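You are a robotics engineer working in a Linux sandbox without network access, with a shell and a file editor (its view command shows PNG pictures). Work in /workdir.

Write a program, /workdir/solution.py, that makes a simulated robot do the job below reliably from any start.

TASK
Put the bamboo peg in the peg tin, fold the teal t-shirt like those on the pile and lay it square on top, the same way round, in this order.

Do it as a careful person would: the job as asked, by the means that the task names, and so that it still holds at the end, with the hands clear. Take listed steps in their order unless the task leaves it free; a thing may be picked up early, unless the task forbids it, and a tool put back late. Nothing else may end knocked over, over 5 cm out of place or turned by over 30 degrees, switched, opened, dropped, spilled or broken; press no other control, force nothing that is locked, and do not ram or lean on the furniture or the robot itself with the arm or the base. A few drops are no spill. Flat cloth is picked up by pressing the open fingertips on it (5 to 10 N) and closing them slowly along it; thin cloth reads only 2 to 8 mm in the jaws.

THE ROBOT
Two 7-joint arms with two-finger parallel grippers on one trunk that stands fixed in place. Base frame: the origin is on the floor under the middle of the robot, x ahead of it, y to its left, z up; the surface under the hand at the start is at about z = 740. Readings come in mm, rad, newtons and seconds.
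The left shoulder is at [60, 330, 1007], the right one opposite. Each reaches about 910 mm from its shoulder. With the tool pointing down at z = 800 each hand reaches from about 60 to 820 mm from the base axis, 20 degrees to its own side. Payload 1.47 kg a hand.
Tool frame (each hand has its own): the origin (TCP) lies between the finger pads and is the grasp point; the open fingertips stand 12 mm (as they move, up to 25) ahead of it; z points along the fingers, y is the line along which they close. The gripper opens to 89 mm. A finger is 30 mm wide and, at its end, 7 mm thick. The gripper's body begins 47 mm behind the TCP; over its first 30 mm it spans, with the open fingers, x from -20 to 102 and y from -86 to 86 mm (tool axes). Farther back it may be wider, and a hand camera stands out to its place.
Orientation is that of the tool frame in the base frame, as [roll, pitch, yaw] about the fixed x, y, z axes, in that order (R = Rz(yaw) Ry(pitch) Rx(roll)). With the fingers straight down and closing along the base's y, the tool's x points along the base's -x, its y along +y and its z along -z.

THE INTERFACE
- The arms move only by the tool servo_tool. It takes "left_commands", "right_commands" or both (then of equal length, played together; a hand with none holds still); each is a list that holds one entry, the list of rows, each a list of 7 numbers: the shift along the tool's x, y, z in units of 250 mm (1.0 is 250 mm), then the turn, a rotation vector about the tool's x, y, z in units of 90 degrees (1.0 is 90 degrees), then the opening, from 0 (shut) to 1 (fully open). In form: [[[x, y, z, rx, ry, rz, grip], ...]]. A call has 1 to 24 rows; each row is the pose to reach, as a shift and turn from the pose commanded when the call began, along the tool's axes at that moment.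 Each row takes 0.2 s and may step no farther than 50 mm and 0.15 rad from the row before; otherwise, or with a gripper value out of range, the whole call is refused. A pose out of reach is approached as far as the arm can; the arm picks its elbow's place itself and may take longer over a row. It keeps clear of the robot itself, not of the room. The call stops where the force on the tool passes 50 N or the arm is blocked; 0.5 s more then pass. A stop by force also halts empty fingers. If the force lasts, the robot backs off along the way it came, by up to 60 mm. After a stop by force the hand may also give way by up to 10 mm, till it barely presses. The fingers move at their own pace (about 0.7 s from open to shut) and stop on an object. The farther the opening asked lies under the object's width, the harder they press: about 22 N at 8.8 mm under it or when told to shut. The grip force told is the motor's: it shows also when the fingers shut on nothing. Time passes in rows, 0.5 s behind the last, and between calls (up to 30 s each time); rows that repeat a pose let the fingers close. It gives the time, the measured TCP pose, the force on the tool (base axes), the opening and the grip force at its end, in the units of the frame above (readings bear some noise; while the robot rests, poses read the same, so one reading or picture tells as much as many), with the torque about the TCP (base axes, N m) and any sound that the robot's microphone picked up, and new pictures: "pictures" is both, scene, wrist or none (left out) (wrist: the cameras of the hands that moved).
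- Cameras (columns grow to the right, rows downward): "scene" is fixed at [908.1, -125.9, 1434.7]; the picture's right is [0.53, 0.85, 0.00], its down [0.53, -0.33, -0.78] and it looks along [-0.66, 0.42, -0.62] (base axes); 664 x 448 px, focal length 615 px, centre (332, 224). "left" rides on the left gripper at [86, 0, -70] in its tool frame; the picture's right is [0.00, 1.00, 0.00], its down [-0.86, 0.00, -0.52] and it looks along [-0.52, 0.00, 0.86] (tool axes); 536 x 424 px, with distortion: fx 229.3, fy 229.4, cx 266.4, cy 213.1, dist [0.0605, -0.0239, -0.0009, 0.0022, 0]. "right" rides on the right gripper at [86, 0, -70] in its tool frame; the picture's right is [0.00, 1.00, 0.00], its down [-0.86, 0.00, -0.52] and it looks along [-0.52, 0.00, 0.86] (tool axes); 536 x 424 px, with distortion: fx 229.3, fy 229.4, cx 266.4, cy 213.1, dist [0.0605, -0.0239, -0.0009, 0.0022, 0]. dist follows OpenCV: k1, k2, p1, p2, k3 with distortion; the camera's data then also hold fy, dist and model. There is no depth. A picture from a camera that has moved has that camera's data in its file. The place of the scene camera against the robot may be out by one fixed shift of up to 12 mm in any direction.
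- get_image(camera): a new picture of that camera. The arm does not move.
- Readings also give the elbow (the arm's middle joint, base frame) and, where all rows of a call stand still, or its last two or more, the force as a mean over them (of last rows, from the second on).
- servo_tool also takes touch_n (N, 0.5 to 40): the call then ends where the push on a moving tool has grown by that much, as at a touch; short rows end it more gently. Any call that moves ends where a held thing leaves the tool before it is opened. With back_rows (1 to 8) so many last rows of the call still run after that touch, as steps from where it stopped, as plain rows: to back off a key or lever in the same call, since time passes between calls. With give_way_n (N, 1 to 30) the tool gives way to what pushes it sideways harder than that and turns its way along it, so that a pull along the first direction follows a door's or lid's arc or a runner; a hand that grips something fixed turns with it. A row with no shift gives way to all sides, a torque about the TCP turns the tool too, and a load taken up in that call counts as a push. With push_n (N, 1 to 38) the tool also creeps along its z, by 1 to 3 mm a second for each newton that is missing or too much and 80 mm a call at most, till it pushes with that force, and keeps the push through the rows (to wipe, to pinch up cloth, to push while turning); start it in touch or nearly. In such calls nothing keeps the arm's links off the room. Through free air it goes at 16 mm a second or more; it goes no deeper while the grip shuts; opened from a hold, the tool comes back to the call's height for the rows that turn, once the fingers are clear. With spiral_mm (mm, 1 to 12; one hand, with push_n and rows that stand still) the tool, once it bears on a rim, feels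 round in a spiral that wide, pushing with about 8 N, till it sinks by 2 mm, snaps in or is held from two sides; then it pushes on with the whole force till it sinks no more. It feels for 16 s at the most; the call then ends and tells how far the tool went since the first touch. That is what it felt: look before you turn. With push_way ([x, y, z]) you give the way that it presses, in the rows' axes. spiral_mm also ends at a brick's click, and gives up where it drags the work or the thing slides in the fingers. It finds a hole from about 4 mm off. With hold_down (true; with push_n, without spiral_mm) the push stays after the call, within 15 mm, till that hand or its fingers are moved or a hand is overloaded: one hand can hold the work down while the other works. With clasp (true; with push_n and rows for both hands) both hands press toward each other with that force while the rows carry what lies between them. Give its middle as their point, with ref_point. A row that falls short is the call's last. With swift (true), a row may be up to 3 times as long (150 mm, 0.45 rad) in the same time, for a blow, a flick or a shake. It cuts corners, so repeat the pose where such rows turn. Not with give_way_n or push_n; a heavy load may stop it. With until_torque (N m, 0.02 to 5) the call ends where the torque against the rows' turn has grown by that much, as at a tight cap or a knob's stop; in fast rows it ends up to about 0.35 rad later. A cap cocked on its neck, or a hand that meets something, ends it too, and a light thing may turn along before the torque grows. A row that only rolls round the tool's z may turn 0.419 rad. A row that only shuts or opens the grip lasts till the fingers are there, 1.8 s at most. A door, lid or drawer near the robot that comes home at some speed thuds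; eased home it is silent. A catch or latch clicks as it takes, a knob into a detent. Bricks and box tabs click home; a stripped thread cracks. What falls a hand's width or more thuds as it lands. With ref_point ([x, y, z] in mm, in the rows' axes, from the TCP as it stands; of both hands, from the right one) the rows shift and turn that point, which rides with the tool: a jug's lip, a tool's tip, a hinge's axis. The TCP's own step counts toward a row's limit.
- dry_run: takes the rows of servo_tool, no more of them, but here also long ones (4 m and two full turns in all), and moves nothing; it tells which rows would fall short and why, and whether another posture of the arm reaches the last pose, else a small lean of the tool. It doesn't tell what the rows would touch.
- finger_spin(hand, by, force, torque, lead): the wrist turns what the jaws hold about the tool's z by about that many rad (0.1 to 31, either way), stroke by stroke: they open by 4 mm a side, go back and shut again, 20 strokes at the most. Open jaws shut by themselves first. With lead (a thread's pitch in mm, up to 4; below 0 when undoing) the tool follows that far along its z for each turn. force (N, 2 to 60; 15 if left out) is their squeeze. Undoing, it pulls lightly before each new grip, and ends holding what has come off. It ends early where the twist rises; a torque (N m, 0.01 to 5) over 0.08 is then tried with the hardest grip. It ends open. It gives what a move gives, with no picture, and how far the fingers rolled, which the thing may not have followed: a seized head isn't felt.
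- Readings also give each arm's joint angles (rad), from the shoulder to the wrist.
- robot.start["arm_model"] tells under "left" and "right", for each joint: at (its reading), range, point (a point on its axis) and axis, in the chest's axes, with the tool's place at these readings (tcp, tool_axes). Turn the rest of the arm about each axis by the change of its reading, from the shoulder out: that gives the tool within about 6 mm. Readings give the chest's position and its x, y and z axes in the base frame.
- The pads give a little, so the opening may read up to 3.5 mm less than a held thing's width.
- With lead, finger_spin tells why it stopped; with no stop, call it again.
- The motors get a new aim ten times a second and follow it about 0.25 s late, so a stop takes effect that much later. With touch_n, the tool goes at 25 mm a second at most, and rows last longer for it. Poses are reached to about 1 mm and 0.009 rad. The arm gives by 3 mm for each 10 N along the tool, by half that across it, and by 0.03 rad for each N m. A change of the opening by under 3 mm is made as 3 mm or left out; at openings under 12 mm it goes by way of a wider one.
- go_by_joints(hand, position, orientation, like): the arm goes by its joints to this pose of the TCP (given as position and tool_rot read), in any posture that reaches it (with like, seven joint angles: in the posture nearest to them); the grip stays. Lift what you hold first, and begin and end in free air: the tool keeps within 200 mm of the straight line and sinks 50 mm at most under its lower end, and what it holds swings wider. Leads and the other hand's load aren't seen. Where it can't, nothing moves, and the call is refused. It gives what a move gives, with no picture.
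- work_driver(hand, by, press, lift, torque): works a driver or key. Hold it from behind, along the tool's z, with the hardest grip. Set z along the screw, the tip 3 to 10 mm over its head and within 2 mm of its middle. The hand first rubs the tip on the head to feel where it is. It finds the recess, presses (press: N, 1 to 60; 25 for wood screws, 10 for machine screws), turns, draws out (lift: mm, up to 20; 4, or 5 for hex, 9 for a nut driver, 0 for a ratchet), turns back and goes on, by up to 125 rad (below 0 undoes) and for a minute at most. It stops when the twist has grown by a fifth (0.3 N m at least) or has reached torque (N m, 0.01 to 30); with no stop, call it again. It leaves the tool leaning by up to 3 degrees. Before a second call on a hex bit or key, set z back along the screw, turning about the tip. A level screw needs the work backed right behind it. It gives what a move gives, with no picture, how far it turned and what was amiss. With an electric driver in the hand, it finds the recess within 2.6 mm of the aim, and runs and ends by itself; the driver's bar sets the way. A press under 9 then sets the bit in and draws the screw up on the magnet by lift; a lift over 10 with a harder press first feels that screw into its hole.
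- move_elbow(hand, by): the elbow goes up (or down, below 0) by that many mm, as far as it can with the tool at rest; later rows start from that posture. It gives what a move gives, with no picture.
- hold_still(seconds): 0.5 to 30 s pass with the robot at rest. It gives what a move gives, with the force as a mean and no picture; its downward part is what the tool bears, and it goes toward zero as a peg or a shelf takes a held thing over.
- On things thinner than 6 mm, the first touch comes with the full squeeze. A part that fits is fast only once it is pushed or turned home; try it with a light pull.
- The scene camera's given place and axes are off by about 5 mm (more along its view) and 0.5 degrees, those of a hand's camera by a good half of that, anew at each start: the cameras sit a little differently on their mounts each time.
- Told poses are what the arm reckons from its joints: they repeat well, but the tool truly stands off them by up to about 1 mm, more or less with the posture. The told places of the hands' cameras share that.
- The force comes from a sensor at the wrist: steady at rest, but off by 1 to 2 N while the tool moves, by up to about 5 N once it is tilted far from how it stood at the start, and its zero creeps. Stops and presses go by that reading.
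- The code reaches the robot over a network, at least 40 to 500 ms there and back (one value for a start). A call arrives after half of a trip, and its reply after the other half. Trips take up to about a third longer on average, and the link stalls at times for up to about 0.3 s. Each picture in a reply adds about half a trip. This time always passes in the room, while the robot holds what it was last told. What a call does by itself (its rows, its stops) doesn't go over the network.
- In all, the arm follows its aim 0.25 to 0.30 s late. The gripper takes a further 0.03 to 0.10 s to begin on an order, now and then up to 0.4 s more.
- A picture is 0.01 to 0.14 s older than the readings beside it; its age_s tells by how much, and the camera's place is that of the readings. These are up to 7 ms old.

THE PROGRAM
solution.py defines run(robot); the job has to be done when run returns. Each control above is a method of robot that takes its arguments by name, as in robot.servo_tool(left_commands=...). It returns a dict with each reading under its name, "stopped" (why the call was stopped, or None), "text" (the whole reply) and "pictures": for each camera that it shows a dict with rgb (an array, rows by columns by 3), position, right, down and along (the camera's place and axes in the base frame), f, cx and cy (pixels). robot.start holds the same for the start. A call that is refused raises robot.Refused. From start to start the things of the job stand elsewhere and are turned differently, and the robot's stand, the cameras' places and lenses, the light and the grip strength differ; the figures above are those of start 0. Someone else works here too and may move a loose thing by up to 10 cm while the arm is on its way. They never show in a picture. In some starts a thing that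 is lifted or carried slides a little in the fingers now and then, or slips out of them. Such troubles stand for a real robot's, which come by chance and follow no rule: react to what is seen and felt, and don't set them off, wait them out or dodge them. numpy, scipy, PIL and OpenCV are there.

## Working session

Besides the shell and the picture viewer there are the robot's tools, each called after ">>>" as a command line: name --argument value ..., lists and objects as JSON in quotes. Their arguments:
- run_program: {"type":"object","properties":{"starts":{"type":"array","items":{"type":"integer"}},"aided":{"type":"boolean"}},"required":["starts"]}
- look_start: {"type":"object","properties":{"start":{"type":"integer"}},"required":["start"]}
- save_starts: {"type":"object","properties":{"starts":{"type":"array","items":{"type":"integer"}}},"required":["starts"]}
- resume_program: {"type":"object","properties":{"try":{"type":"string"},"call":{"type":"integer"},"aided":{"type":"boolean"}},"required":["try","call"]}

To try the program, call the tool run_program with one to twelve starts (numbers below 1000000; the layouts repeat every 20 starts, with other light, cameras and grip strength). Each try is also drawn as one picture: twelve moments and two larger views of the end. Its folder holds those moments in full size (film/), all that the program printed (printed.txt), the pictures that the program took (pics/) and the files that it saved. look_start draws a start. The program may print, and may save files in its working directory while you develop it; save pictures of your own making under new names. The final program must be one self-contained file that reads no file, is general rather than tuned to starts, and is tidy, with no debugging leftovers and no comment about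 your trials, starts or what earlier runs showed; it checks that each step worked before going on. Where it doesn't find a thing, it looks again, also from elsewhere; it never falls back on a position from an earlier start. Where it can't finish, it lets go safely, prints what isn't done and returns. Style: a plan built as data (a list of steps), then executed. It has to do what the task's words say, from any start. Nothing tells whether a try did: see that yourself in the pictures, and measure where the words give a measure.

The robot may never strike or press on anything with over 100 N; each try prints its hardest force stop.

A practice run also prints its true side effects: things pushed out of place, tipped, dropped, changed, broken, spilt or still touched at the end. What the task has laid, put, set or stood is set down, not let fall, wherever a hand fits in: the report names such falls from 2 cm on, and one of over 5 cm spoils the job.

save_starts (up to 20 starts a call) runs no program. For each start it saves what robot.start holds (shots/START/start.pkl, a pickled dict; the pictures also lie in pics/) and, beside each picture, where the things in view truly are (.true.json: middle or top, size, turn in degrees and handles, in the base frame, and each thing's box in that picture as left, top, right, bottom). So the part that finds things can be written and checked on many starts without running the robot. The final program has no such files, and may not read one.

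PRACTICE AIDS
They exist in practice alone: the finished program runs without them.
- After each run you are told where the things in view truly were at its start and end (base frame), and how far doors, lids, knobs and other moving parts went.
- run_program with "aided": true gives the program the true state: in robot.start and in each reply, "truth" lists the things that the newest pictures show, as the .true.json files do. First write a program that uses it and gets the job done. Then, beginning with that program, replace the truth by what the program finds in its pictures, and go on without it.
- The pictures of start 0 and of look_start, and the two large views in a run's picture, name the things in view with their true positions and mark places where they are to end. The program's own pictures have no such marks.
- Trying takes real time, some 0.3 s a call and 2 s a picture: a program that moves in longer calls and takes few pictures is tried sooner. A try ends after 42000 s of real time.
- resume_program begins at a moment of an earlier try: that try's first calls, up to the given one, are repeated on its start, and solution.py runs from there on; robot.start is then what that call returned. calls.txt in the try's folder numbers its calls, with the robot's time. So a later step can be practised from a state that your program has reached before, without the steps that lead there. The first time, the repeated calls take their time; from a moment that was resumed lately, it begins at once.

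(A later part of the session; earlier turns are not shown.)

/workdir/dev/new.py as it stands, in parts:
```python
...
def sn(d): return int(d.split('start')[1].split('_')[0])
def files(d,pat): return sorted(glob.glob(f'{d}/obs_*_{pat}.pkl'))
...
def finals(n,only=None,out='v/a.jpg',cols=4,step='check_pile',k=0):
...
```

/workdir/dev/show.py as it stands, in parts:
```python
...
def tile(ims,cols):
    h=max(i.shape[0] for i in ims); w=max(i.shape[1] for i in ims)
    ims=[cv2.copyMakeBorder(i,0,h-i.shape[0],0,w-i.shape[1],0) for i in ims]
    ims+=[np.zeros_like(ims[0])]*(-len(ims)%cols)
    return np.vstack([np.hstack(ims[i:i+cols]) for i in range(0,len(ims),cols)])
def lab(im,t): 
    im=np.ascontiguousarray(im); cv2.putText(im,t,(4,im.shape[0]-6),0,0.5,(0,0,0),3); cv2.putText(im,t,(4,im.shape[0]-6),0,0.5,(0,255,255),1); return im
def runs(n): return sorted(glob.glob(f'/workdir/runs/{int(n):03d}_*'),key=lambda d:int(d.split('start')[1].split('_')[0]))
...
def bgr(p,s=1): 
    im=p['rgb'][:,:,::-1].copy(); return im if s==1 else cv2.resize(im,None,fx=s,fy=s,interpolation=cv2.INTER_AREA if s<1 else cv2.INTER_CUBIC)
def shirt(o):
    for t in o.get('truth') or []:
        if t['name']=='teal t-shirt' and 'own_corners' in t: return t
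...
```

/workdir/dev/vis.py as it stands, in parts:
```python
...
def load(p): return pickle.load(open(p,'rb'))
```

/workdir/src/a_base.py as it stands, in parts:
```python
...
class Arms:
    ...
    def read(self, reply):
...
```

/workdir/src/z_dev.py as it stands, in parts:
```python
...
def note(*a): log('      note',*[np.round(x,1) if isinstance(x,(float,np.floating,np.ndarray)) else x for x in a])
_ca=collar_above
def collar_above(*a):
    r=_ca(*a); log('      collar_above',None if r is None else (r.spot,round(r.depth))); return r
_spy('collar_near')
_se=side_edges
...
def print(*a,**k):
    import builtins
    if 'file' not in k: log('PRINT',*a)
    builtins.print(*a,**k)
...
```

>>> run_program --starts '[601,602,606,607,608,612,614,615,604,611,619,613]' --aided true

```text
start 601: the program ran to its end; ended at 254 s after 116 calls; force stops 0; side effects: none; picture: runs/017_start601/film.png
truly, at the start (base frame, mm): bamboo peg middle [354.0, 323.0, 748.0], turned -78.0 degrees; peg tin top [517.0, 337.0, 744.0], turned -103.0 degrees; teal t-shirt middle [403.0, 14.0, 772.0], its own corners (two of the hem, then the upper outer ends) [[324.0, 10.0, 741.0], [396.0, 18.0, 741.0], [452.0, -84.0, 741.0], [348.0, 91.0, 741.0]], the middle of its top edge [487.0, -8.0, 745.0], 21% lying open; peg tin middle [517.0, 337.0, 760.0], turned -103.0 degrees
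truly, at the end (base frame, mm): bamboo peg middle [518.0, 338.0, 752.0], turned 77.0 degrees; peg tin top [517.0, 337.0, 744.0], turned -103.0 degrees; teal t-shirt middle [362.0, -439.0, 806.0], its own corners (two of the hem, then the upper outer ends) [[454.0, -434.0, 798.0], [445.0, -468.0, 798.0], [372.0, -416.0, 814.0], [370.0, -388.0, 800.0]], the middle of its top edge [478.0, -443.0, 797.0], 25% lying open; folded teal t-shirt middle [381.0, -447.0, 780.0], turned -91.0 degrees; folded teal t-shirt middle [391.0, -457.0, 759.0], turned -94.0 degrees; shirt board middle [387.0, -451.0, 744.0], turned -92.0 degrees; peg tin middle [517.0, 337.0, 760.0], turned -103.0 degrees

start 602: the program ran to its end; ended at 206 s after 91 calls; force stops 0; side effects: none; picture: runs/017_start602/film.png
truly, at the start (base frame, mm): bamboo peg middle [328.0, 426.0, 748.0], turned -56.0 degrees; peg tin top [445.0, 389.0, 744.0], turned -88.0 degrees; teal t-shirt middle [403.0, 114.0, 772.0], its own corners (two of the hem, then the upper outer ends) [[324.0, 110.0, 741.0], [396.0, 118.0, 741.0], [452.0, 16.0, 741.0], [348.0, 191.0, 741.0]], the middle of its top edge [487.0, 92.0, 745.0], 21% lying open; peg tin middle [445.0, 389.0, 760.0], turned -88.0 degrees
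truly, at the end (base frame, mm): bamboo peg middle [445.0, 382.0, 752.0], turned 93.0 degrees; peg tin top [445.0, 389.0, 744.0], turned -88.0 degrees; teal t-shirt middle [436.0, 56.0, 746.0], its own corners (two of the hem, then the upper outer ends) [[294.0, 292.0, 765.0], [527.0, 103.0, 752.0], [386.0, -135.0, 774.0], [595.0, 205.0, 744.0]], the middle of its top edge [563.0, -52.0, 742.0], 61% lying open; folded teal t-shirt middle [385.0, -335.0, 780.0], turned -66.0 degrees; peg tin middle [445.0, 389.0, 760.0], turned -88.0 degrees
Could not forced: forced
Could not find its shoulders: the shirt has not come open face up
Not done: find its shoulders; lay it on its face; find its outline; enough; forced; fold one side in; check that fold; fold the other side in; find its hem; fold it in half; find the packet; lay it on the pile; check the pile

start 606: the program ran to its end; ended at 241 s after 113 calls; force stops 0; side effects: none; picture: runs/017_start606/film.png
truly, at the start (base frame, mm): bamboo peg middle [323.0, 403.0, 748.0], turned -102.0 degrees; peg tin top [452.0, 324.0, 744.0], turned 63.0 degrees; teal t-shirt middle [403.0, 64.0, 772.0], its own corners (two of the hem, then the upper outer ends) [[324.0, 60.0, 741.0], [396.0, 68.0, 741.0], [452.0, -34.0, 741.0], [348.0, 141.0, 741.0]], the middle of its top edge [487.0, 42.0, 745.0], 21% lying open; peg tin middle [452.0, 324.0, 760.0], turned 63.0 degrees; folded teal t-shirt middle [361.0, -297.0, 780.0], turned -71.0 degrees
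truly, at the end (base frame, mm): bamboo peg middle [449.0, 323.0, 752.0], turned -116.0 degrees; peg tin top [452.0, 324.0, 744.0], turned 63.0 degrees; teal t-shirt middle [346.0, -301.0, 805.0], its own corners (two of the hem, then the upper outer ends) [[442.0, -241.0, 796.0], [433.0, -279.0, 799.0], [370.0, -301.0, 808.0], [317.0, -237.0, 799.0]], the middle of its top edge [442.0, -275.0, 792.0], 24% lying open; folded teal t-shirt middle [361.0, -297.0, 780.0], turned -71.0 degrees; folded teal t-shirt middle [374.0, -298.0, 759.0], turned -73.0 degrees; shirt board middle [369.0, -298.0, 744.0], turned -72.0 degrees; peg tin middle [452.0, 324.0, 760.0], turned 63.0 degrees

start 607: the program ran to its end; ended at 167 s after 79 calls; force stops 2, the hardest at 104 N; side effects: none; picture: runs/017_start607/film.png
truly, at the start (base frame, mm): bamboo peg middle [349.0, 324.0, 748.0], turned -75.0 degrees; peg tin top [468.0, 387.0, 744.0], turned -120.0 degrees; teal t-shirt middle [403.0, 64.0, 772.0], its own corners (two of the hem, then the upper outer ends) [[324.0, 60.0, 741.0], [396.0, 68.0, 741.0], [452.0, -34.0, 741.0], [348.0, 141.0, 741.0]], the middle of its top edge [487.0, 42.0, 745.0], 21% lying open; peg tin middle [468.0, 387.0, 760.0], turned -120.0 degrees; folded teal t-shirt middle [376.0, -360.0, 780.0], turned -63.0 degrees
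truly, at the end (base frame, mm): bamboo peg middle [431.0, 387.0, 751.0], turned 66.0 degrees; peg tin top [440.0, 391.0, 744.0], turned -118.0 degrees; teal t-shirt middle [510.0, 77.0, 759.0], its own corners (two of the hem, then the upper outer ends) [[617.0, 1.0, 742.0], [615.0, 62.0, 778.0], [311.0, 71.0, 753.0], [608.0, 78.0, 741.0]], the middle of its top edge [474.0, 11.0, 744.0], 28% lying open; folded teal t-shirt middle [376.0, -360.0, 780.0], turned -63.0 degrees; peg tin middle [440.0, 391.0, 760.0], turned -118.0 degrees
Could not spread the shirt: stopped in row 3 (left hand): the force on the tool passed its limit at 104 N (the readings are from after the stop); the commanded pose is now the measured one
Could not spread the shirt: stopped in row 1 (left hand): the force on the tool passed its limit at 60 N (the readings are from after the stop); the commanded pose is now the measured one
Not done: spread the shirt; find its shoulders; lay it on its face; find its outline; enough; fold one side in; check that fold; fold the other side in; find its hem; forced; fold it in half; find the packet; lay it on the pile; check the pile

start 608: the program ran to its end; ended at 219 s after 104 calls; force stops 0; side effects: none; picture: runs/017_start608/film.png
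truly, at the start (base frame, mm): bamboo peg middle [325.0, 281.0, 748.0], turned -90.0 degrees; peg tin top [466.0, 277.0, 744.0], turned -86.0 degrees; teal t-shirt middle [403.0, 14.0, 772.0], its own corners (two of the hem, then the upper outer ends) [[324.0, 10.0, 741.0], [396.0, 18.0, 741.0], [452.0, -84.0, 741.0], [348.0, 91.0, 741.0]], the middle of its top edge [487.0, -8.0, 745.0], 21% lying open; peg tin middle [466.0, 277.0, 760.0], turned -86.0 degrees
truly, at the end (base frame, mm): bamboo peg middle [466.0, 275.0, 752.0], turned -86.0 degrees; peg tin top [466.0, 277.0, 744.0], turned -86.0 degrees; teal t-shirt middle [351.0, -451.0, 808.0], its own corners (two of the hem, then the upper outer ends) [[476.0, -445.0, 795.0], [444.0, -479.0, 801.0], [355.0, -476.0, 818.0], [341.0, -402.0, 812.0]], the middle of its top edge [451.0, -464.0, 797.0], 23% lying open; folded teal t-shirt middle [370.0, -454.0, 780.0], turned -99.0 degrees; folded teal t-shirt middle [379.0, -469.0, 759.0], turned -102.0 degrees; shirt board middle [376.0, -459.0, 744.0], turned -100.0 degrees; peg tin middle [466.0, 277.0, 760.0], turned -86.0 degrees

start 612: the program ran to its end; ended at 268 s after 113 calls; force stops 0; side effects: none; picture: runs/017_start612/film.png
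truly, at the start (base frame, mm): bamboo peg middle [333.0, 456.0, 748.0], turned -140.0 degrees; peg tin top [495.0, 388.0, 744.0], turned -91.0 degrees; teal t-shirt middle [403.0, 114.0, 772.0], its own corners (two of the hem, then the upper outer ends) [[324.0, 110.0, 741.0], [396.0, 118.0, 741.0], [452.0, 16.0, 741.0], [348.0, 191.0, 741.0]], the middle of its top edge [487.0, 92.0, 745.0], 21% lying open; peg tin middle [495.0, 388.0, 760.0], turned -91.0 degrees; folded teal t-shirt middle [378.0, -201.0, 780.0], turned -84.0 degrees; folded teal t-shirt middle [392.0, -204.0, 759.0], turned -86.0 degrees; shirt board middle [385.0, -204.0, 744.0], turned -85.0 degrees
truly, at the end (base frame, mm): bamboo peg middle [493.0, 391.0, 752.0], turned -91.0 degrees; peg tin top [495.0, 388.0, 744.0], turned -91.0 degrees; teal t-shirt middle [362.0, -202.0, 806.0], its own corners (two of the hem, then the upper outer ends) [[478.0, -159.0, 798.0], [451.0, -219.0, 803.0], [380.0, -244.0, 805.0], [370.0, -189.0, 808.0]], the middle of its top edge [465.0, -197.0, 800.0], 25% lying open; folded teal t-shirt middle [378.0, -201.0, 780.0], turned -84.0 degrees; folded teal t-shirt middle [392.0, -204.0, 759.0], turned -86.0 degrees; shirt board middle [385.0, -204.0, 744.0], turned -85.0 degrees; peg tin middle [495.0, 388.0, 760.0], turned -91.0 degrees

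start 614: the program ran to its end; ended at 276 s after 109 calls; force stops 0; side effects: none; picture: runs/017_start614/film.png
truly, at the start (base frame, mm): bamboo peg middle [333.0, 372.0, 748.0], turned -55.0 degrees; peg tin top [473.0, 401.0, 744.0], turned -87.0 degrees; teal t-shirt middle [403.0, 114.0, 772.0], its own corners (two of the hem, then the upper outer ends) [[324.0, 110.0, 741.0], [396.0, 118.0, 741.0], [452.0, 16.0, 741.0], [348.0, 191.0, 741.0]], the middle of its top edge [487.0, 92.0, 745.0], 21% lying open; peg tin middle [473.0, 401.0, 760.0], turned -87.0 degrees; folded teal t-shirt middle [436.0, -206.0, 780.0], turned -67.0 degrees; folded teal t-shirt middle [448.0, -210.0, 759.0], turned -69.0 degrees; shirt board middle [443.0, -207.0, 744.0], turned -68.0 degrees
truly, at the end (base frame, mm): bamboo peg middle [473.0, 397.0, 752.0], turned 92.0 degrees; peg tin top [473.0, 401.0, 744.0], turned -87.0 degrees; teal t-shirt middle [415.0, -211.0, 808.0], its own corners (two of the hem, then the upper outer ends) [[507.0, -166.0, 799.0], [522.0, -210.0, 798.0], [415.0, -174.0, 819.0], [390.0, -194.0, 799.0]], the middle of its top edge [516.0, -180.0, 803.0], 25% lying open; peg tin middle [473.0, 401.0, 760.0], turned -87.0 degrees; folded teal t-shirt middle [436.0, -206.0, 780.0], turned -67.0 degrees; folded teal t-shirt middle [448.0, -210.0, 759.0], turned -69.0 degrees; shirt board middle [443.0, -207.0, 744.0], turned -68.0 degrees

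start 615: the program ran to its end; ended at 292 s after 126 calls; force stops 0; side effects: none; picture: runs/017_start615/film.png
truly, at the start (base frame, mm): bamboo peg middle [331.0, 273.0, 748.0], turned 177.0 degrees; peg tin top [518.0, 280.0, 744.0], turned -94.0 degrees; teal t-shirt middle [403.0, 14.0, 772.0], its own corners (two of the hem, then the upper outer ends) [[324.0, 10.0, 741.0], [396.0, 18.0, 741.0], [452.0, -84.0, 741.0], [348.0, 91.0, 741.0]], the middle of its top edge [487.0, -8.0, 745.0], 21% lying open; peg tin middle [518.0, 280.0, 760.0], turned -94.0 degrees
truly, at the end (base frame, mm): bamboo peg middle [515.0, 279.0, 752.0], turned 85.0 degrees; peg tin top [518.0, 280.0, 744.0], turned -94.0 degrees; teal t-shirt middle [507.0, -30.0, 762.0], its own corners (two of the hem, then the upper outer ends) [[613.0, -55.0, 742.0], [593.0, -101.0, 760.0], [296.0, -39.0, 745.0], [621.0, -40.0, 741.0]], the middle of its top edge [516.0, -106.0, 752.0], 29% lying open; peg tin middle [518.0, 280.0, 760.0], turned -94.0 degrees
Could not forced: forced
Could not spread the shirt: it has yet to be taken by two corners
Not done: spread the shirt; find its shoulders; lay it on its face; find its outline; enough; fold one side in; check that fold; fold the other side in; find its hem; fold it in half; find the packet; forced; lay it on the pile; check the pile

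start 604: the program ran to its end; ended at 289 s after 129 calls; force stops 0; side effects: none; picture: runs/017_start604/film.png
truly, at the start (base frame, mm): bamboo peg middle [325.0, 427.0, 748.0], turned 99.0 degrees; peg tin top [441.0, 375.0, 744.0], turned 62.0 degrees; teal t-shirt middle [403.0, 114.0, 772.0], its own corners (two of the hem, then the upper outer ends) [[324.0, 110.0, 741.0], [396.0, 118.0, 741.0], [452.0, 16.0, 741.0], [348.0, 191.0, 741.0]], the middle of its top edge [487.0, 92.0, 745.0], 21% lying open; peg tin middle [441.0, 375.0, 760.0], turned 62.0 degrees; folded teal t-shirt middle [426.0, -201.0, 780.0], turned -77.0 degrees; folded teal t-shirt middle [439.0, -200.0, 759.0], turned -80.0 degrees; shirt board middle [433.0, -203.0, 744.0], turned -78.0 degrees
truly, at the end (base frame, mm): bamboo peg middle [437.0, 370.0, 752.0], turned 64.0 degrees; peg tin top [441.0, 375.0, 744.0], turned 62.0 degrees; teal t-shirt middle [408.0, -204.0, 804.0], its own corners (two of the hem, then the upper outer ends) [[508.0, -153.0, 799.0], [512.0, -216.0, 801.0], [403.0, -207.0, 816.0], [408.0, -186.0, 804.0]], the middle of its top edge [513.0, -185.0, 800.0], 27% lying open; folded teal t-shirt middle [426.0, -201.0, 780.0], turned -77.0 degrees; folded teal t-shirt middle [439.0, -200.0, 759.0], turned -80.0 degrees; shirt board middle [433.0, -203.0, 744.0], turned -78.0 degrees; peg tin middle [441.0, 375.0, 760.0], turned 62.0 degrees

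start 611: the program ran to its end; ended at 253 s after 107 calls; force stops 0; side effects: none; picture: runs/017_start611/film.png
truly, at the start (base frame, mm): bamboo peg middle [326.0, 371.0, 748.0], turned 24.0 degrees; peg tin top [508.0, 447.0, 744.0], turned -63.0 degrees; teal t-shirt middle [403.0, 114.0, 772.0], its own corners (two of the hem, then the upper outer ends) [[324.0, 110.0, 741.0], [396.0, 118.0, 741.0], [452.0, 16.0, 741.0], [348.0, 191.0, 741.0]], the middle of its top edge [487.0, 92.0, 745.0], 21% lying open; peg tin middle [508.0, 447.0, 760.0], turned -63.0 degrees; folded teal t-shirt middle [408.0, -181.0, 780.0], turned -62.0 degrees; folded teal t-shirt middle [420.0, -187.0, 759.0], turned -65.0 degrees; shirt board middle [415.0, -181.0, 744.0], turned -64.0 degrees
truly, at the end (base frame, mm): bamboo peg middle [510.0, 448.0, 752.0], turned -62.0 degrees; peg tin top [508.0, 447.0, 744.0], turned -63.0 degrees; teal t-shirt middle [388.0, -188.0, 807.0], its own corners (two of the hem, then the upper outer ends) [[470.0, -120.0, 800.0], [511.0, -212.0, 797.0], [403.0, -181.0, 813.0], [374.0, -137.0, 809.0]], the middle of its top edge [481.0, -151.0, 792.0], 26% lying open; folded teal t-shirt middle [408.0, -181.0, 780.0], turned -62.0 degrees; folded teal t-shirt middle [420.0, -187.0, 759.0], turned -65.0 degrees; shirt board middle [415.0, -181.0, 744.0], turned -64.0 degrees; peg tin middle [508.0, 447.0, 760.0], turned -63.0 degrees

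start 619: the program ran to its end; ended at 251 s after 106 calls; force stops 0; side effects: none; picture: runs/017_start619/film.png
truly, at the start (base frame, mm): bamboo peg middle [342.0, 386.0, 748.0], turned -23.0 degrees; peg tin top [470.0, 362.0, 744.0], turned -107.0 degrees; teal t-shirt middle [403.0, 114.0, 772.0], its own corners (two of the hem, then the upper outer ends) [[324.0, 110.0, 741.0], [396.0, 118.0, 741.0], [452.0, 16.0, 741.0], [348.0, 191.0, 741.0]], the middle of its top edge [487.0, 92.0, 745.0], 21% lying open; folded teal t-shirt middle [412.0, -203.0, 780.0], turned -104.0 degrees; peg tin middle [470.0, 362.0, 760.0], turned -107.0 degrees; folded teal t-shirt middle [419.0, -214.0, 759.0], turned -107.0 degrees; shirt board middle [417.0, -208.0, 744.0], turned -106.0 degrees
truly, at the end (base frame, mm): bamboo peg middle [472.0, 359.0, 752.0], turned 71.0 degrees; peg tin top [470.0, 362.0, 744.0], turned -107.0 degrees; teal t-shirt middle [386.0, -198.0, 805.0], its own corners (two of the hem, then the upper outer ends) [[507.0, -203.0, 799.0], [476.0, -251.0, 805.0], [393.0, -189.0, 803.0], [402.0, -143.0, 800.0]], the middle of its top edge [486.0, -235.0, 807.0], 25% lying open; peg tin middle [470.0, 362.0, 760.0], turned -107.0 degrees; folded teal t-shirt middle [412.0, -203.0, 780.0], turned -104.0 degrees; folded teal t-shirt middle [419.0, -214.0, 759.0], turned -107.0 degrees; shirt board middle [417.0, -208.0, 744.0], turned -106.0 degrees

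start 613: the program ran to its end; ended at 221 s after 106 calls; force stops 0; side effects: none; picture: runs/017_start613/film.png
truly, at the start (base frame, mm): bamboo peg middle [320.0, 298.0, 748.0], turned 102.0 degrees; peg tin top [433.0, 271.0, 744.0], turned 84.0 degrees; teal t-shirt middle [403.0, 14.0, 772.0], its own corners (two of the hem, then the upper outer ends) [[324.0, 10.0, 741.0], [396.0, 18.0, 741.0], [452.0, -84.0, 741.0], [348.0, 91.0, 741.0]], the middle of its top edge [487.0, -8.0, 745.0], 21% lying open; peg tin middle [433.0, 271.0, 760.0], turned 84.0 degrees
truly, at the end (base frame, mm): bamboo peg middle [436.0, 271.0, 752.0], turned 84.0 degrees; teal t-shirt middle [356.0, -427.0, 808.0], its own corners (two of the hem, then the upper outer ends) [[443.0, -370.0, 804.0], [456.0, -404.0, 798.0], [358.0, -414.0, 813.0], [325.0, -364.0, 802.0]], the middle of its top edge [451.0, -382.0, 806.0], 24% lying open; folded teal t-shirt middle [371.0, -414.0, 780.0], turned -62.0 degrees; folded teal t-shirt middle [384.0, -419.0, 759.0], turned -64.0 degrees; shirt board middle [379.0, -414.0, 744.0], turned -63.0 degrees
```

```bash
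cd /workdir; grep -v "obs" runs/017_start607/log.txt | cut -c1-220 | sed -n 14,50p; python3 - <<'EOF'
exec(open('/workdir/dev/new.py').read())
finals(17,out='v/a.jpg',cols=3)
EOF
```

```text
16 [put_peg_in_tin.move] t=24 wall=63 l:[351, 321, 768] F[0.0, -0.4, 0.5] w15.5 j[-0.2  2.9 -1.2] r:[470, -230, 1194] F[0.1, -0.1, -0.3] w88.8 j[-0.   1.5  0.2] 
17 [put_peg_in_tin.carry] t=25 wall=69 l:[350, 319, 818] F[0.2, -0.2, -0.4] w15.5 j[-0.2  2.9 -1.2] r:[470, -230, 1194] F[0.1, -0.2, -0.1] w88.8 j[-0.   1.5  0.2] 
18 [put_peg_in_tin.carry] t=29 wall=80 l:[469, 390, 818] F[0.0, -0.1, -0.3] w15.5 j[-0.1  2.4  0.9] r:[470, -230, 1194] F[0.4, 0.0, -0.1] w88.8 j[-0.   1.5  0.2] 
      find_tin [ 466.3  390.5 -120.4]
20 [put_peg_in_tin.carry] t=30 wall=84 l:[466, 391, 818] F[0.0, 0.0, -0.1] w15.5 j[-0.1  2.5  0.9] r:[470, -230, 1194] F[0.3, 0.0, 0.0] w88.8 j[-0.   1.5  0.2] 
21 [put_peg_in_tin.feel_down] t=32 wall=89 l:[466, 390, 771] F[0.0, 0.0, 1.0] w15.5 j[-0.1  2.5  0.8] r:[470, -231, 1194] F[0.2, -0.1, -0.1] w88.8 j[-0.   1.5  0.2] STOP stopped in row 5 (left hand): the force on the too
22 [put_peg_in_tin.move] t=34 wall=91 l:[466, 389, 824] F[0.1, -0.1, -0.1] w30.5 j[-0.1  2.4  0.9] r:[470, -230, 1194] F[0.2, 0.1, 0.0] w88.8 j[-0.   1.5  0.2] 
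23 [put_peg_in_tin.move] t=36 wall=94 l:[467, 391, 925] F[-0.1, 0.2, -0.2] w88.8 j[-0.1  2.3  0.9] r:[470, -230, 1194] F[0.2, -0.1, -0.2] w88.8 j[-0.   1.5  0.2] 
      find_peg [462.6 384.6  59.7]
25 [lift_by_loose_end.look] t=41 wall=105 l:[469, 330, 1194] F[0.0, 0.1, -0.4] w88.8 j[-0.1  1.5  0. ] r:[470, -230, 1194] F[0.3, -0.2, -0.1] w88.8 j[-0.   1.5  0.2] 
28 [lift_by_loose_end.move] t=47 wall=119 l:[356, 272, 1032] F[-0.5, -0.4, 1.9] w70.8 j[-0.5  2.5  0.7] r:[452, -51, 975] F[0.3, -0.2, -0.1] w88.8 j[0.3 2.  2.2] 
29 [lift_by_loose_end.move] t=48 wall=120 l:[350, 265, 1021] F[-0.3, -0.5, 2.0] w70.8 j[-0.6  2.5  0.7] r:[453, -50, 974] F[0.2, -0.1, 0.0] w88.8 j[0.3 2.  2.2] 
31 [lift_by_loose_end.pinch] t=50 wall=127 l:[350, 265, 1021] F[-0.6, -0.4, 2.0] w70.8 j[-0.6  2.5  0.6] r:[448, -34, 827] F[0.1, -0.1, 0.3] w48.8 j[0.3 2.2 2.3] 
32 [lift_by_loose_end.feel_down] t=52 wall=158 l:[350, 265, 1021] F[-0.3, -0.4, 2.1] w70.8 j[-0.6  2.5  0.6] r:[448, -34, 770] F[0.1, -0.1, 0.1] w48.8 j[0.2 2.2 2.3] 
33 [lift_by_loose_end.pinch] t=57 wall=288 l:[350, 265, 1021] F[-0.5, -0.6, 2.3] w70.8 j[-0.6  2.5  0.6] r:[448, -34, 766] F[0.2, -0.1, 2.7] w4.8 j[0.2 2.2 2.3] 
34 [lift_by_loose_end.carry] t=62 wall=569 l:[350, 265, 1021] F[-0.5, -0.6, 1.9] w70.8 j[-0.6  2.5  0.6] r:[430, -22, 1334] F[0.0, 0.2, -0.3] w4.5 j[ 0.1  1.2 -0.3] 
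35 [lift_by_loose_end.carry] t=66 wall=694 l:[350, 265, 1021] F[-0.7, -0.6, 1.9] w70.8 j[-0.6  2.5  0.6] r:[429, -34, 1474] F[-0.2, -0.1, -0.3] w4.5 j[-0.   1.4 -1.2] 
36 [catch_hanging_corner.move] t=66 wall=729 l:[335, 232, 1022] F[-0.6, -0.3, 1.8] w70.8 j[-0.5  2.6  0.7] r:[429, -34, 1473] F[-0.1, 0.0, 0.1] w4.5 j[-0.   1.4 -1.2] 
38 [catch_hanging_corner.move] t=69 wall=831 l:[510, 233, 1022] F[-0.7, -0.4, 1.8] w70.8 j[-0.4  2.1  0.7] r:[429, -34, 1473] F[0.1, -0.1, -0.4] w4.5 j[-0.   1.4 -1.2] 
40 [catch_hanging_corner.move] t=71 wall=887 l:[425, 232, 982] F[-0.6, -0.6, 1.7] w70.8 j[-0.4  2.4  0.6] r:[429, -34, 1473] F[-0.1, 0.1, -0.4] w4.5 j[-0.   1.4 -1.2] 
      find_hanging_corner [396.2  43.1 979.4]
42 [catch_hanging_corner.move] t=75 wall=1085 l:[397, 50, 996] F[-0.1, -0.5, 1.5] w2.5 j[-0.2  2.6  0.8] r:[429, -34, 1473] F[-0.2, 0.1, -0.2] w4.5 j[-0.   1.4 -1.2] 
      spot [370. 120.   0.] tin 49.0 board 36.0
43 [spread_along_diagonal.carry] t=80 wall=1366 l:[485, 359, 842] F[0.3, -2.7, -0.8] w2.5 j[-0.3  2.4  1.4] r:[485, -126, 844] F[0.3, 2.5, 0.4] w4.5 j[ 0.   2.3 -1.3] 
44 [spread_along_diagonal.carry] t=82 wall=1433 l:[374, 360, 795] F[0.3, -2.8, -0.2] w2.5 j[-0.3  2.8  1.5] r:[369, -120, 787] F[0.1, 2.2, -0.1] w4.5 j[ 0.1  2.6 -1.1] STOP stopped in row 3 (left hand): the force on the 
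PRINT Could not spread the shirt: stopped in row 3 (left hand): the force on the tool passed its limit at 104 N (the readings are from after the stop); the commanded pose is now the measured one
45 [let_go.move] t=84 wall=1485 l:[375, 360, 796] F[0.2, -0.1, -0.3] w2.5 j[-0.3  2.8  1.5] r:[370, -121, 787] F[0.2, 0.0, 0.1] w31.5 j[ 0.1  2.6 -1.1] 
46 [let_go.move] t=87 wall=1596 l:[375, 360, 796] F[0.0, -0.1, -0.4] w2.5 j[-0.3  2.8  1.5] r:[470, -228, 1194] F[-0.1, -0.2, -0.2] w88.8 j[0.1 1.5 0.2] 
47 [let_go.move] t=93 wall=1798 l:[498, 57, 973] F[-0.1, -0.1, -0.2] w2.5 j[-0.   1.9  0.2] r:[470, -228, 1195] F[0.1, -0.3, 0.0] w88.8 j[0.1 1.5 0.2] 
48 [let_go.move] t=95 wall=1895 l:[308, 58, 814] F[0.2, 0.4, 0.0] w2.5 j[ 0.1  2.6 -0.8] r:[470, -228, 1195] F[0.4, -0.3, 0.1] w88.8 j[0.1 1.5 0.2] 
49 [let_go.feel_down] t=98 wall=2057 l:[310, 57, 770] F[-0.1, -0.1, 0.3] w2.5 j[ 0.1  2.6 -0.7] r:[470, -228, 1195] F[0.5, -0.3, 0.2] w88.8 j[0.1 1.5 0.2] 
50 [let_go.move] t=99 wall=2118 l:[310, 57, 769] F[-0.1, 0.0, 0.0] w31.5 j[ 0.1  2.6 -0.7] r:[470, -228, 1195] F[0.5, -0.1, 0.2] w88.8 j[0.1 1.5 0.2] 
51 [let_go.move] t=103 wall=2189 l:[467, 329, 1196] F[0.2, 0.0, 0.2] w88.8 j[-0.2  1.5  0. ] r:[470, -228, 1195] F[0.4, -0.2, 0.1] w88.8 j[0.1 1.5 0.2] 
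52 [lift_by_loose_end.look] t=104 wall=2192 l:[470, 330, 1195] F[-0.1, -0.1, 0.0] w88.8 j[-0.2  1.5  0. ] r:[470, -231, 1195] F[0.2, 0.0, 0.2] w88.8 j[0.1 1.5 0.2] 
55 [lift_by_loose_end.move] t=110 wall=2210 l:[369, 283, 1049] F[-0.1, -0.4, 1.3] w70.8 j[-0.6  2.4  0.8] r:[300, 43, 973] F[0.3, -0.3, 0.2] w88.8 j[0.8 2.1 2.8] 
56 [lift_by_loose_end.move] t=111 wall=2214 l:[349, 264, 1021] F[-0.5, -0.8, 2.0] w70.8 j[-0.7  2.5  0.7] r:[302, 44, 975] F[0.2, -0.4, 0.0] w88.8 j[0.8 2.1 2.8] 
58 [lift_by_loose_end.pinch] t=113 wall=2221 l:[349, 264, 1021] F[-0.5, -0.3, 1.7] w70.8 j[-0.7  2.5  0.7] r:[304, 61, 827] F[0.4, -0.3, 0.1] w48.8 j[0.6 2.3 3.1] 
```

View /workdir/v/a.jpg

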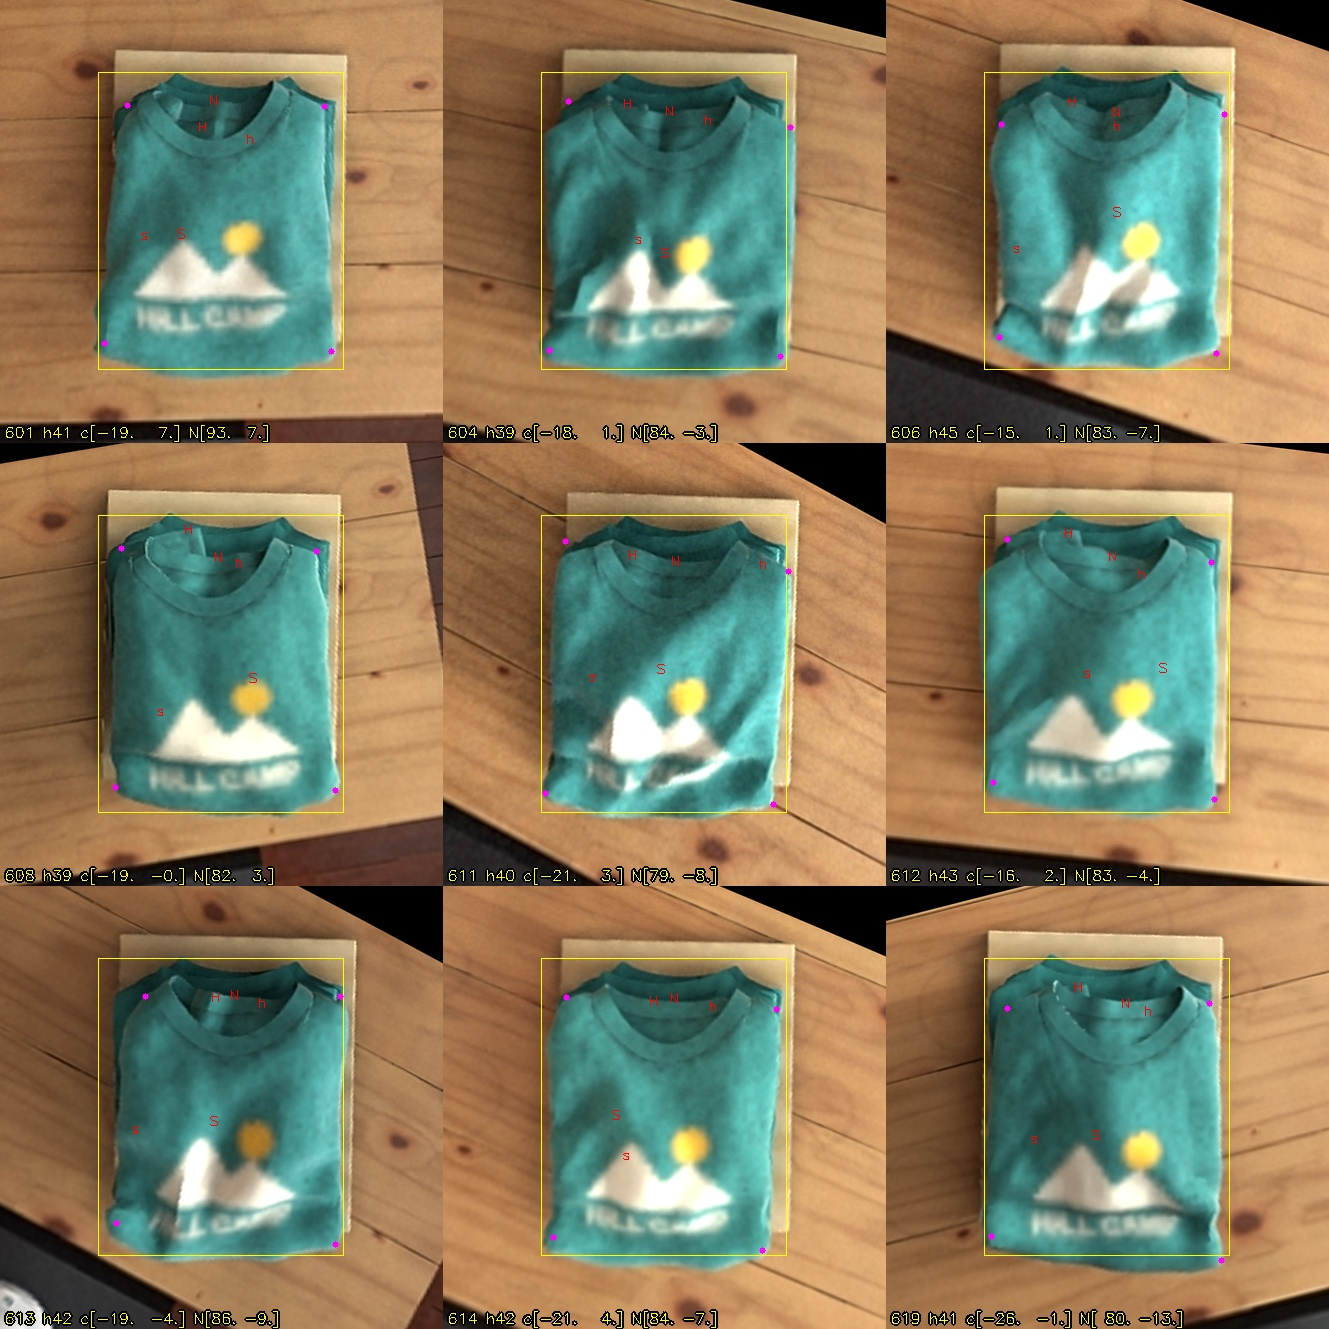

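```bash
cd /workdir; for d in runs/017_*; do echo "== $d $(head -1 $d/log.txt)"; grep -E "note|PRINT|collar_|Traceback|Error" $d/log.txt | cut -c1-150 | tr -s ' ' | tr '\n' ';' | sed 's/ note//g; s/collar_near/cn/g; s/collar_above/ca/g'; echo; done
```

```text
== runs/017_start601 (-1, (44, 15), (40, 18, 30), (45, 22), (22, 0), 38)
 ca (array([ 565.6, -121.7, 149.2]), 13); cn [247.3 17.6]; outline 300.8 [415.8 154. 405. 148.2]; held -1 [114.4 -25. ] 7.0 12.6; held -1 [114.1 -12.7] 7.0 12.6; held -1 [114.2 -0.2] 3.0 5.4; cn [248.5 17.3]; held 1 [115.2 42.5] -10.0 -18.0; cn [252.9 21.1]; strip [7.1 7.2]; packet 0.2 200.2;
== runs/017_start602 (-1, (44, 15), (40, 18, 30), (45, 26), (45, 14), 38)
 ca (array([588.1, -26. , 149.6]), 12); cn [237.1 12.8]; outline 298.0 [424. 159.4 414.9 144.8];PRINT Could not forced: forced;PRINT Could not find its shoulders: the shirt has not come open face up;PRINT Not done: find its shoulders; lay it on its face; find its outline; enough; forced; fold one side in; check that fold; fold the other side in; f;
== runs/017_start604 (-1, (44, 15), (40, 18, 30), (45, 22), (45, 14), 38)
 ca (array([434.2, -0.5, 132.7]), 11); cn [212.7 101.8]; outline 307.8 [433.9 153.9 407.8 152.6]; held -1 [114.3 -35.9] 5.0 9.0; held -1 [114.3 -26.5] 6.0 10.8; held -1 [114.7 -15.5] 6.0 10.8; cn [214.8 106.6]; held 1 [114.8 20.3] -7.0 -12.6; cn [216.5 110.9]; strip [1.3 2.3]; packet -10.4 205.9;
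== runs/017_start606 (1, (44, 15), (40, 18, 30), (45, 22), (22, 0), 30)
 ca (array([436.4, -54.2, 135.7]), 11); cn [234.6 53.3]; outline 301.0 [432.3 146. 408.3 151.1]; held 1 [115.2 43.7] -4.0 -7.2; cn [237.2 57.7]; held -1 [114.3 -4.9] -9.0 -16.2; cn [239.8 56.3]; strip [ 2. -6.2]; packet -11.6 204.0;
== runs/017_start607 (-1, (30, 15), (25, 18, 26), (45, 20), (45, 14), 30)
PRINT Could not spread the shirt: stopped in row 3 (left hand): the force on the tool passed its limit at 104 N (the readings are from after the stop);PRINT Could not spread the shirt: stopped in row 1 (left hand): the force on the tool passed its limit at 60 N (the readings are from after the stop);;PRINT Not done: spread the shirt; find its shoulders; lay it on its face; find its outline; enough; fold one side in; check that fold; fold the other ;
== runs/017_start608 (1, (44, 15), (40, 18, 30), (30, 22), (45, 14), 38)
 ca (array([ 571.9, -160.7, 140.6]), 11); cn [232.6 4.4]; outline 301.0 [428.4 155.4 417.6 145.3]; held 1 [116.1 39.5] -2.0 -3.6; cn [233.6 7. ]; held -1 [115. -18.6] -3.0 -5.4; cn [235.7 8.2]; strip [2.3 1.9]; packet -24.2 205.1;
== runs/017_start611 (-1, (44, 20), (40, 18, 30), (30, 22), (22, 0), 30)
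 ca (array([470. , 59.3, 142.1]), 9); cn [240.5 157.3]; outline 299.0 [424.5 154.6 409.8 146.4]; held -1 [114.6 -25.4] 7.0 12.6; held -1 [115. -12.4] 7.0 12.6; held -1 [114.4 0.4] 2.0 3.6; cn [240.6 157.7]; held 1 [114.7 39.1] -11.0 -19.8; cn [242. 158.7]; strip [1.9 3.8]; packet -0.8 213.6;
== runs/017_start612 (-1, (44, 20), (40, 22, 34), (45, 26), (22, 0), 38)
 ca (array([442.8, 19.1, 125.8]), 10); cn [231.2 117. ]; outline 306.5 [428.3 153.4 412.6 146.3]; held -1 [112.9 -41.7] -9.0 -16.2; cn [230.9 116.1]; held 1 [115.7 27.6] 2.0 3.6; cn [233.3 120.4]; strip [ 3. -7.2]; packet -12.9 205.8;
== runs/017_start613 (-1, (44, 15), (40, 18, 30), (45, 22), (22, 0), 38)
 ca (array([ 487.9, -105.5, 141.5]), 11); cn [228.6 -10. ]; outline 300.5 [434.2 146.6 416.6 144.5]; held -1 [115.4 -10.6] 4.0 7.2; held -1 [115.3 -2.9] 4.0 7.2; held -1 [115.4 4.8] 2.0 3.6; cn [230.3 -11.9]; held 1 [114.2 41. ] -9.0 -16.2; cn [231.9 -11.8]; strip [3. 1.9]; packet -14.6 205.3;
== runs/017_start614 (-1, (44, 15), (40, 14, 24), (45, 20), (45, 14), 30)
 ca (array([477.6, 1.3, 142.2]), 11); cn [229.4 121.6]; outline 304.8 [426. 154.4 407.9 148.5]; held -1 [114.4 -13.7] 12.0 21.6; held -1 [114. 8.4] 13.0 23.4; held -1 [114.7 31.7] 4.0 7.2; cn [229.3 120.6]; held 1 [115.7 48.8] -10.0 -18.0; cn [232.3 123.9]; strip [ 1. -4.9]; packet -0.6 199.2;
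== runs/017_start615 (1, (30, 15), (25, 18, 26), (45, 22), (22, 0), 38)
 ca (array([ 577.4, -145.8, 150.7]), 11); cn [234.9 12.6]; outline 302.5 [423.8 147.4 407.5 148.6]; held 1 [114.4 50.8] -5.0 -9.0; cn [235.7 13.8]; held -1 [114.8 -53.5] 2.0 3.6; cn [238.2 14.3]; strip [ 1.7 -0.3]; packet 7.3 211.1;PRINT Could not forced: forced;PRINT Could not spread the shirt: it has yet to be taken by two corners;PRINT Not done: spread the shirt; find its shoulders; lay it on its face; find its outline; enough; fold one side in; check that fold; fold the other ;
== runs/017_start619 (1, (44, 15), (40, 14, 24), (45, 26), (45, 14), 38)
 ca (array([403.4, 32.8, 127.7]), 10); cn [206.6 178.5]; outline 295.4 [428.3 149.1 409.2 141.4]; held 1 [114.7 34.3] 3.0 5.4; cn [208.1 180.8]; held -1 [114.3 -12.2] -4.0 -7.2; cn [210.3 178.8]; strip [ 3. -6.6]; packet -16.2 202.2;
```

```bash
cd /workdir; python3 - <<'EOF'
exec(open('/workdir/dev/new.py').read())
ims=[]
for d in runs(17):
    out=[]
    for st in ['find_outline.right','check_first_side.right','find_hem.right','find_packet.right','check_pile.right','x.left','x.right']:
        F=files(d,st)
        t=[shirt(load(f)) for f in F]; t=[x for x in t if x]
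        out.append([round(x['top_z']-(740 if st[0]=='f' or 'first' in st else 791)) for x in t[:1]])
    print(sn(d),out)
    F=files(d,'x.left')
    if F:
        im=bgr(load(F[0])['pictures']['left'])[60:300,100:440]; ims.append(lab(cv2.resize(im,None,fx=1.3,fy=1.3,interpolation=cv2.INTER_CUBIC),str(sn(d))))
cv2.imwrite('v/b.jpg',tile(ims,3))
EOF
```

```text
601 [[31], [31], [39], [49], [41], [41], [42]]
602 [[29], [], [], [], [], [], []]
604 [[34], [39], [44], [37], [39], [39], [38]]
606 [[27], [39], [42], [47], [45], [45], [40]]
607 [[], [], [], [], [], [], []]
608 [[31], [33], [41], [55], [39], [39], []]
611 [[33], [37], [38], [50], [40], [40], []]
612 [[32], [37], [36], [45], [43], [43], [38]]
613 [[29], [43], [43], [50], [42], [42], []]
614 [[29], [31], [45], [49], [42], [42], []]
615 [[31], [39], [44], [54], [], [], []]
619 [[52], [36], [37], [43], [41], [41], []]
```

View /workdir/v/b.jpg

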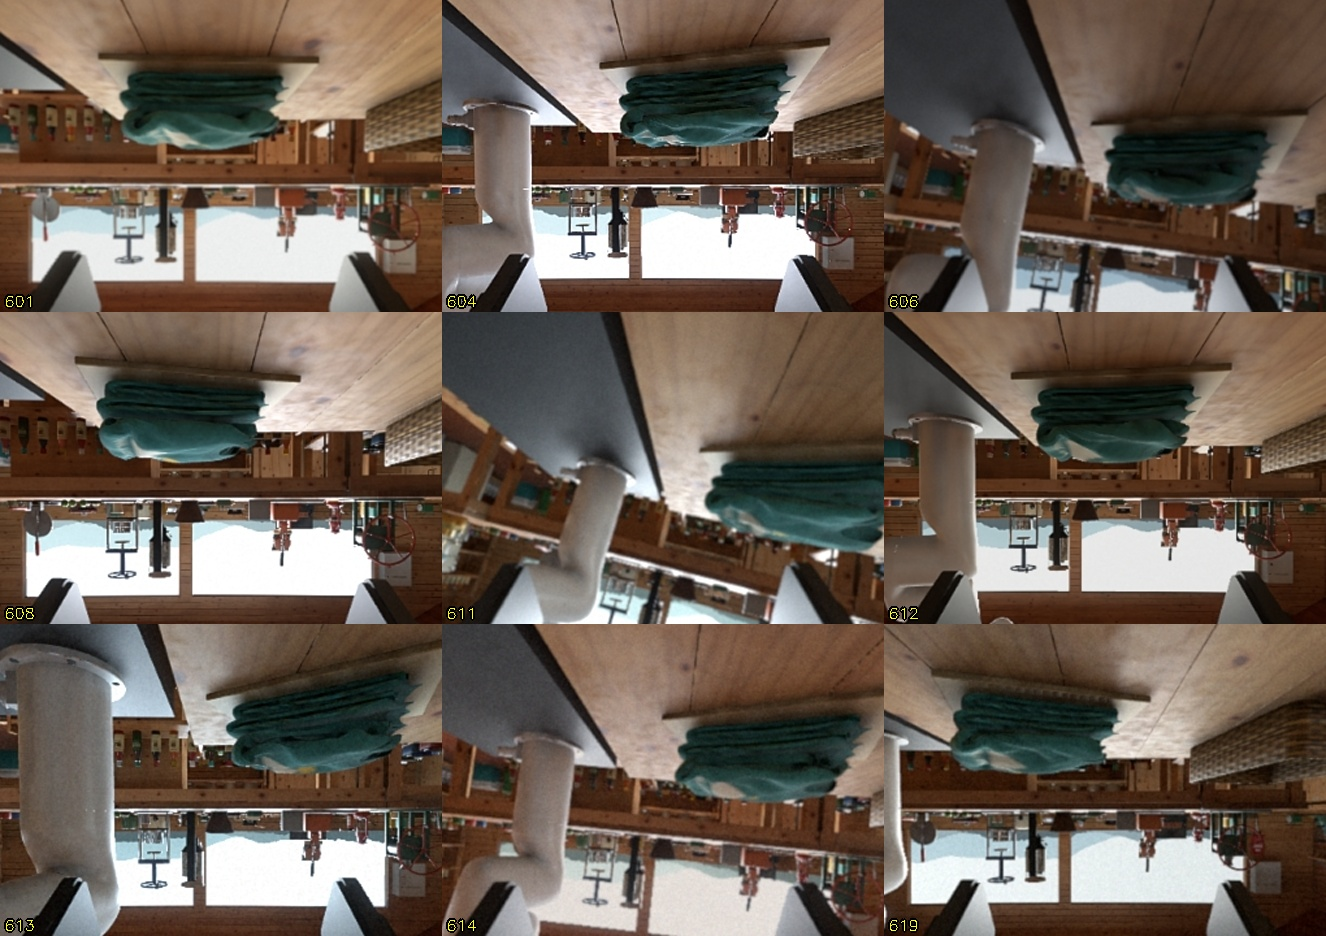

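```bash
cd /workdir; python3 - <<'EOF'
exec(open('/workdir/dev/new.py').read())
finals(17,only=[601,604,606,612],out='v/a.jpg',cols=4,step='x')
ims=[]
for d in runs(17):
    if sn(d) in (602,615):
        F=sorted(glob.glob(d+'/obs_*.pkl')); print(sn(d),[os.path.basename(f)[4:-4] for f in F][-22:])
EOF
grep -E "x\.(feel|move)" runs/017_start606/log.txt | cut -c1-200 | sed 's/l:.*r:/r:/'
```

```text
602 ['012_catch_hanging_corner.left', '013_catch_hanging_corner.left', '014_catch_hanging_corner.left', '015_spread_along_diagonal.carry', '016_spread_along_diagonal.carry', '017_find_shoulders.left', '018_find_shoulders.right', '019_lay_face_down.pinch', '020_lay_face_down.carry', '021_lay_face_down.carry', '022_find_outline.left', '023_find_outline.right', '024_lift_by_loose_end.left', '025_lift_by_loose_end.right', '026_lift_by_loose_end.right', '027_catch_hanging_corner.left', '028_catch_hanging_corner.left', '029_catch_hanging_corner.left', '030_spread_along_diagonal.carry', '031_spread_along_diagonal.carry', '032_find_shoulders.left', '033_find_shoulders.right']
615 ['026_check_first_side.left', '027_check_first_side.right', '028_fold_second_side.pinch', '029_fold_second_side.carry', '030_fold_second_side.left', '031_find_hem.left', '032_find_hem.right', '033_fold_in_half.pinch', '034_fold_in_half.carry', '035_find_packet.left', '036_find_packet.right', '037_find_packet.right', '038_lift_by_loose_end.left', '039_lift_by_loose_end.right', '040_lift_by_loose_end.right', '041_catch_hanging_corner.left', '042_catch_hanging_corner.left', '043_catch_hanging_corner.left', '044_catch_hanging_corner.left', '045_catch_hanging_corner.left', '046_catch_hanging_corner.left', '047_spread_along_diagonal.carry']
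103 [x.move] t=224 wall=4977 r:[367, -353, 1174] F[-0.3, 0.2, 0.1] w88.5 j[-0.6  1.9  0.4] 
105 [x.move] t=227 wall=4986 r:[367, -353, 1174] F[-0.2, 0.3, -0.2] w88.5 j[-0.6  1.9  0.4] 
106 [x.move] t=229 wall=4992 r:[414, -279, 886] F[-0.2, 0.7, 0.2] w88.5 j[-1.1  2.5  0.4] 
107 [x.feel_down] t=233 wall=5100 r:[415, -279, 812] F[-1.3, -0.2, 3.9] w89.1 j[-1.4  2.6  0.3] 
108 [x.move] t=234 wall=5151 r:[414, -280, 884] F[-0.2, -0.1, 0.0] w88.5 j[-1.1  2.5  0.3] 
109 [x.move] t=235 wall=5154 r:[338, -304, 886] F[-0.3, 0.3, 0.1] w88.5 j[-0.9  2.8  0.4] 
110 [x.feel_down] t=238 wall=5245 r:[338, -303, 814] F[-0.8, 0.5, 4.8] w89.1 j[-1.1  2.8  0.4] 
111 [x.move] t=240 wall=5286 r:[337, -302, 883] F[-0.2, 0.5, 0.0] w88.5 j[-0.9  2.8  0.4] 
```

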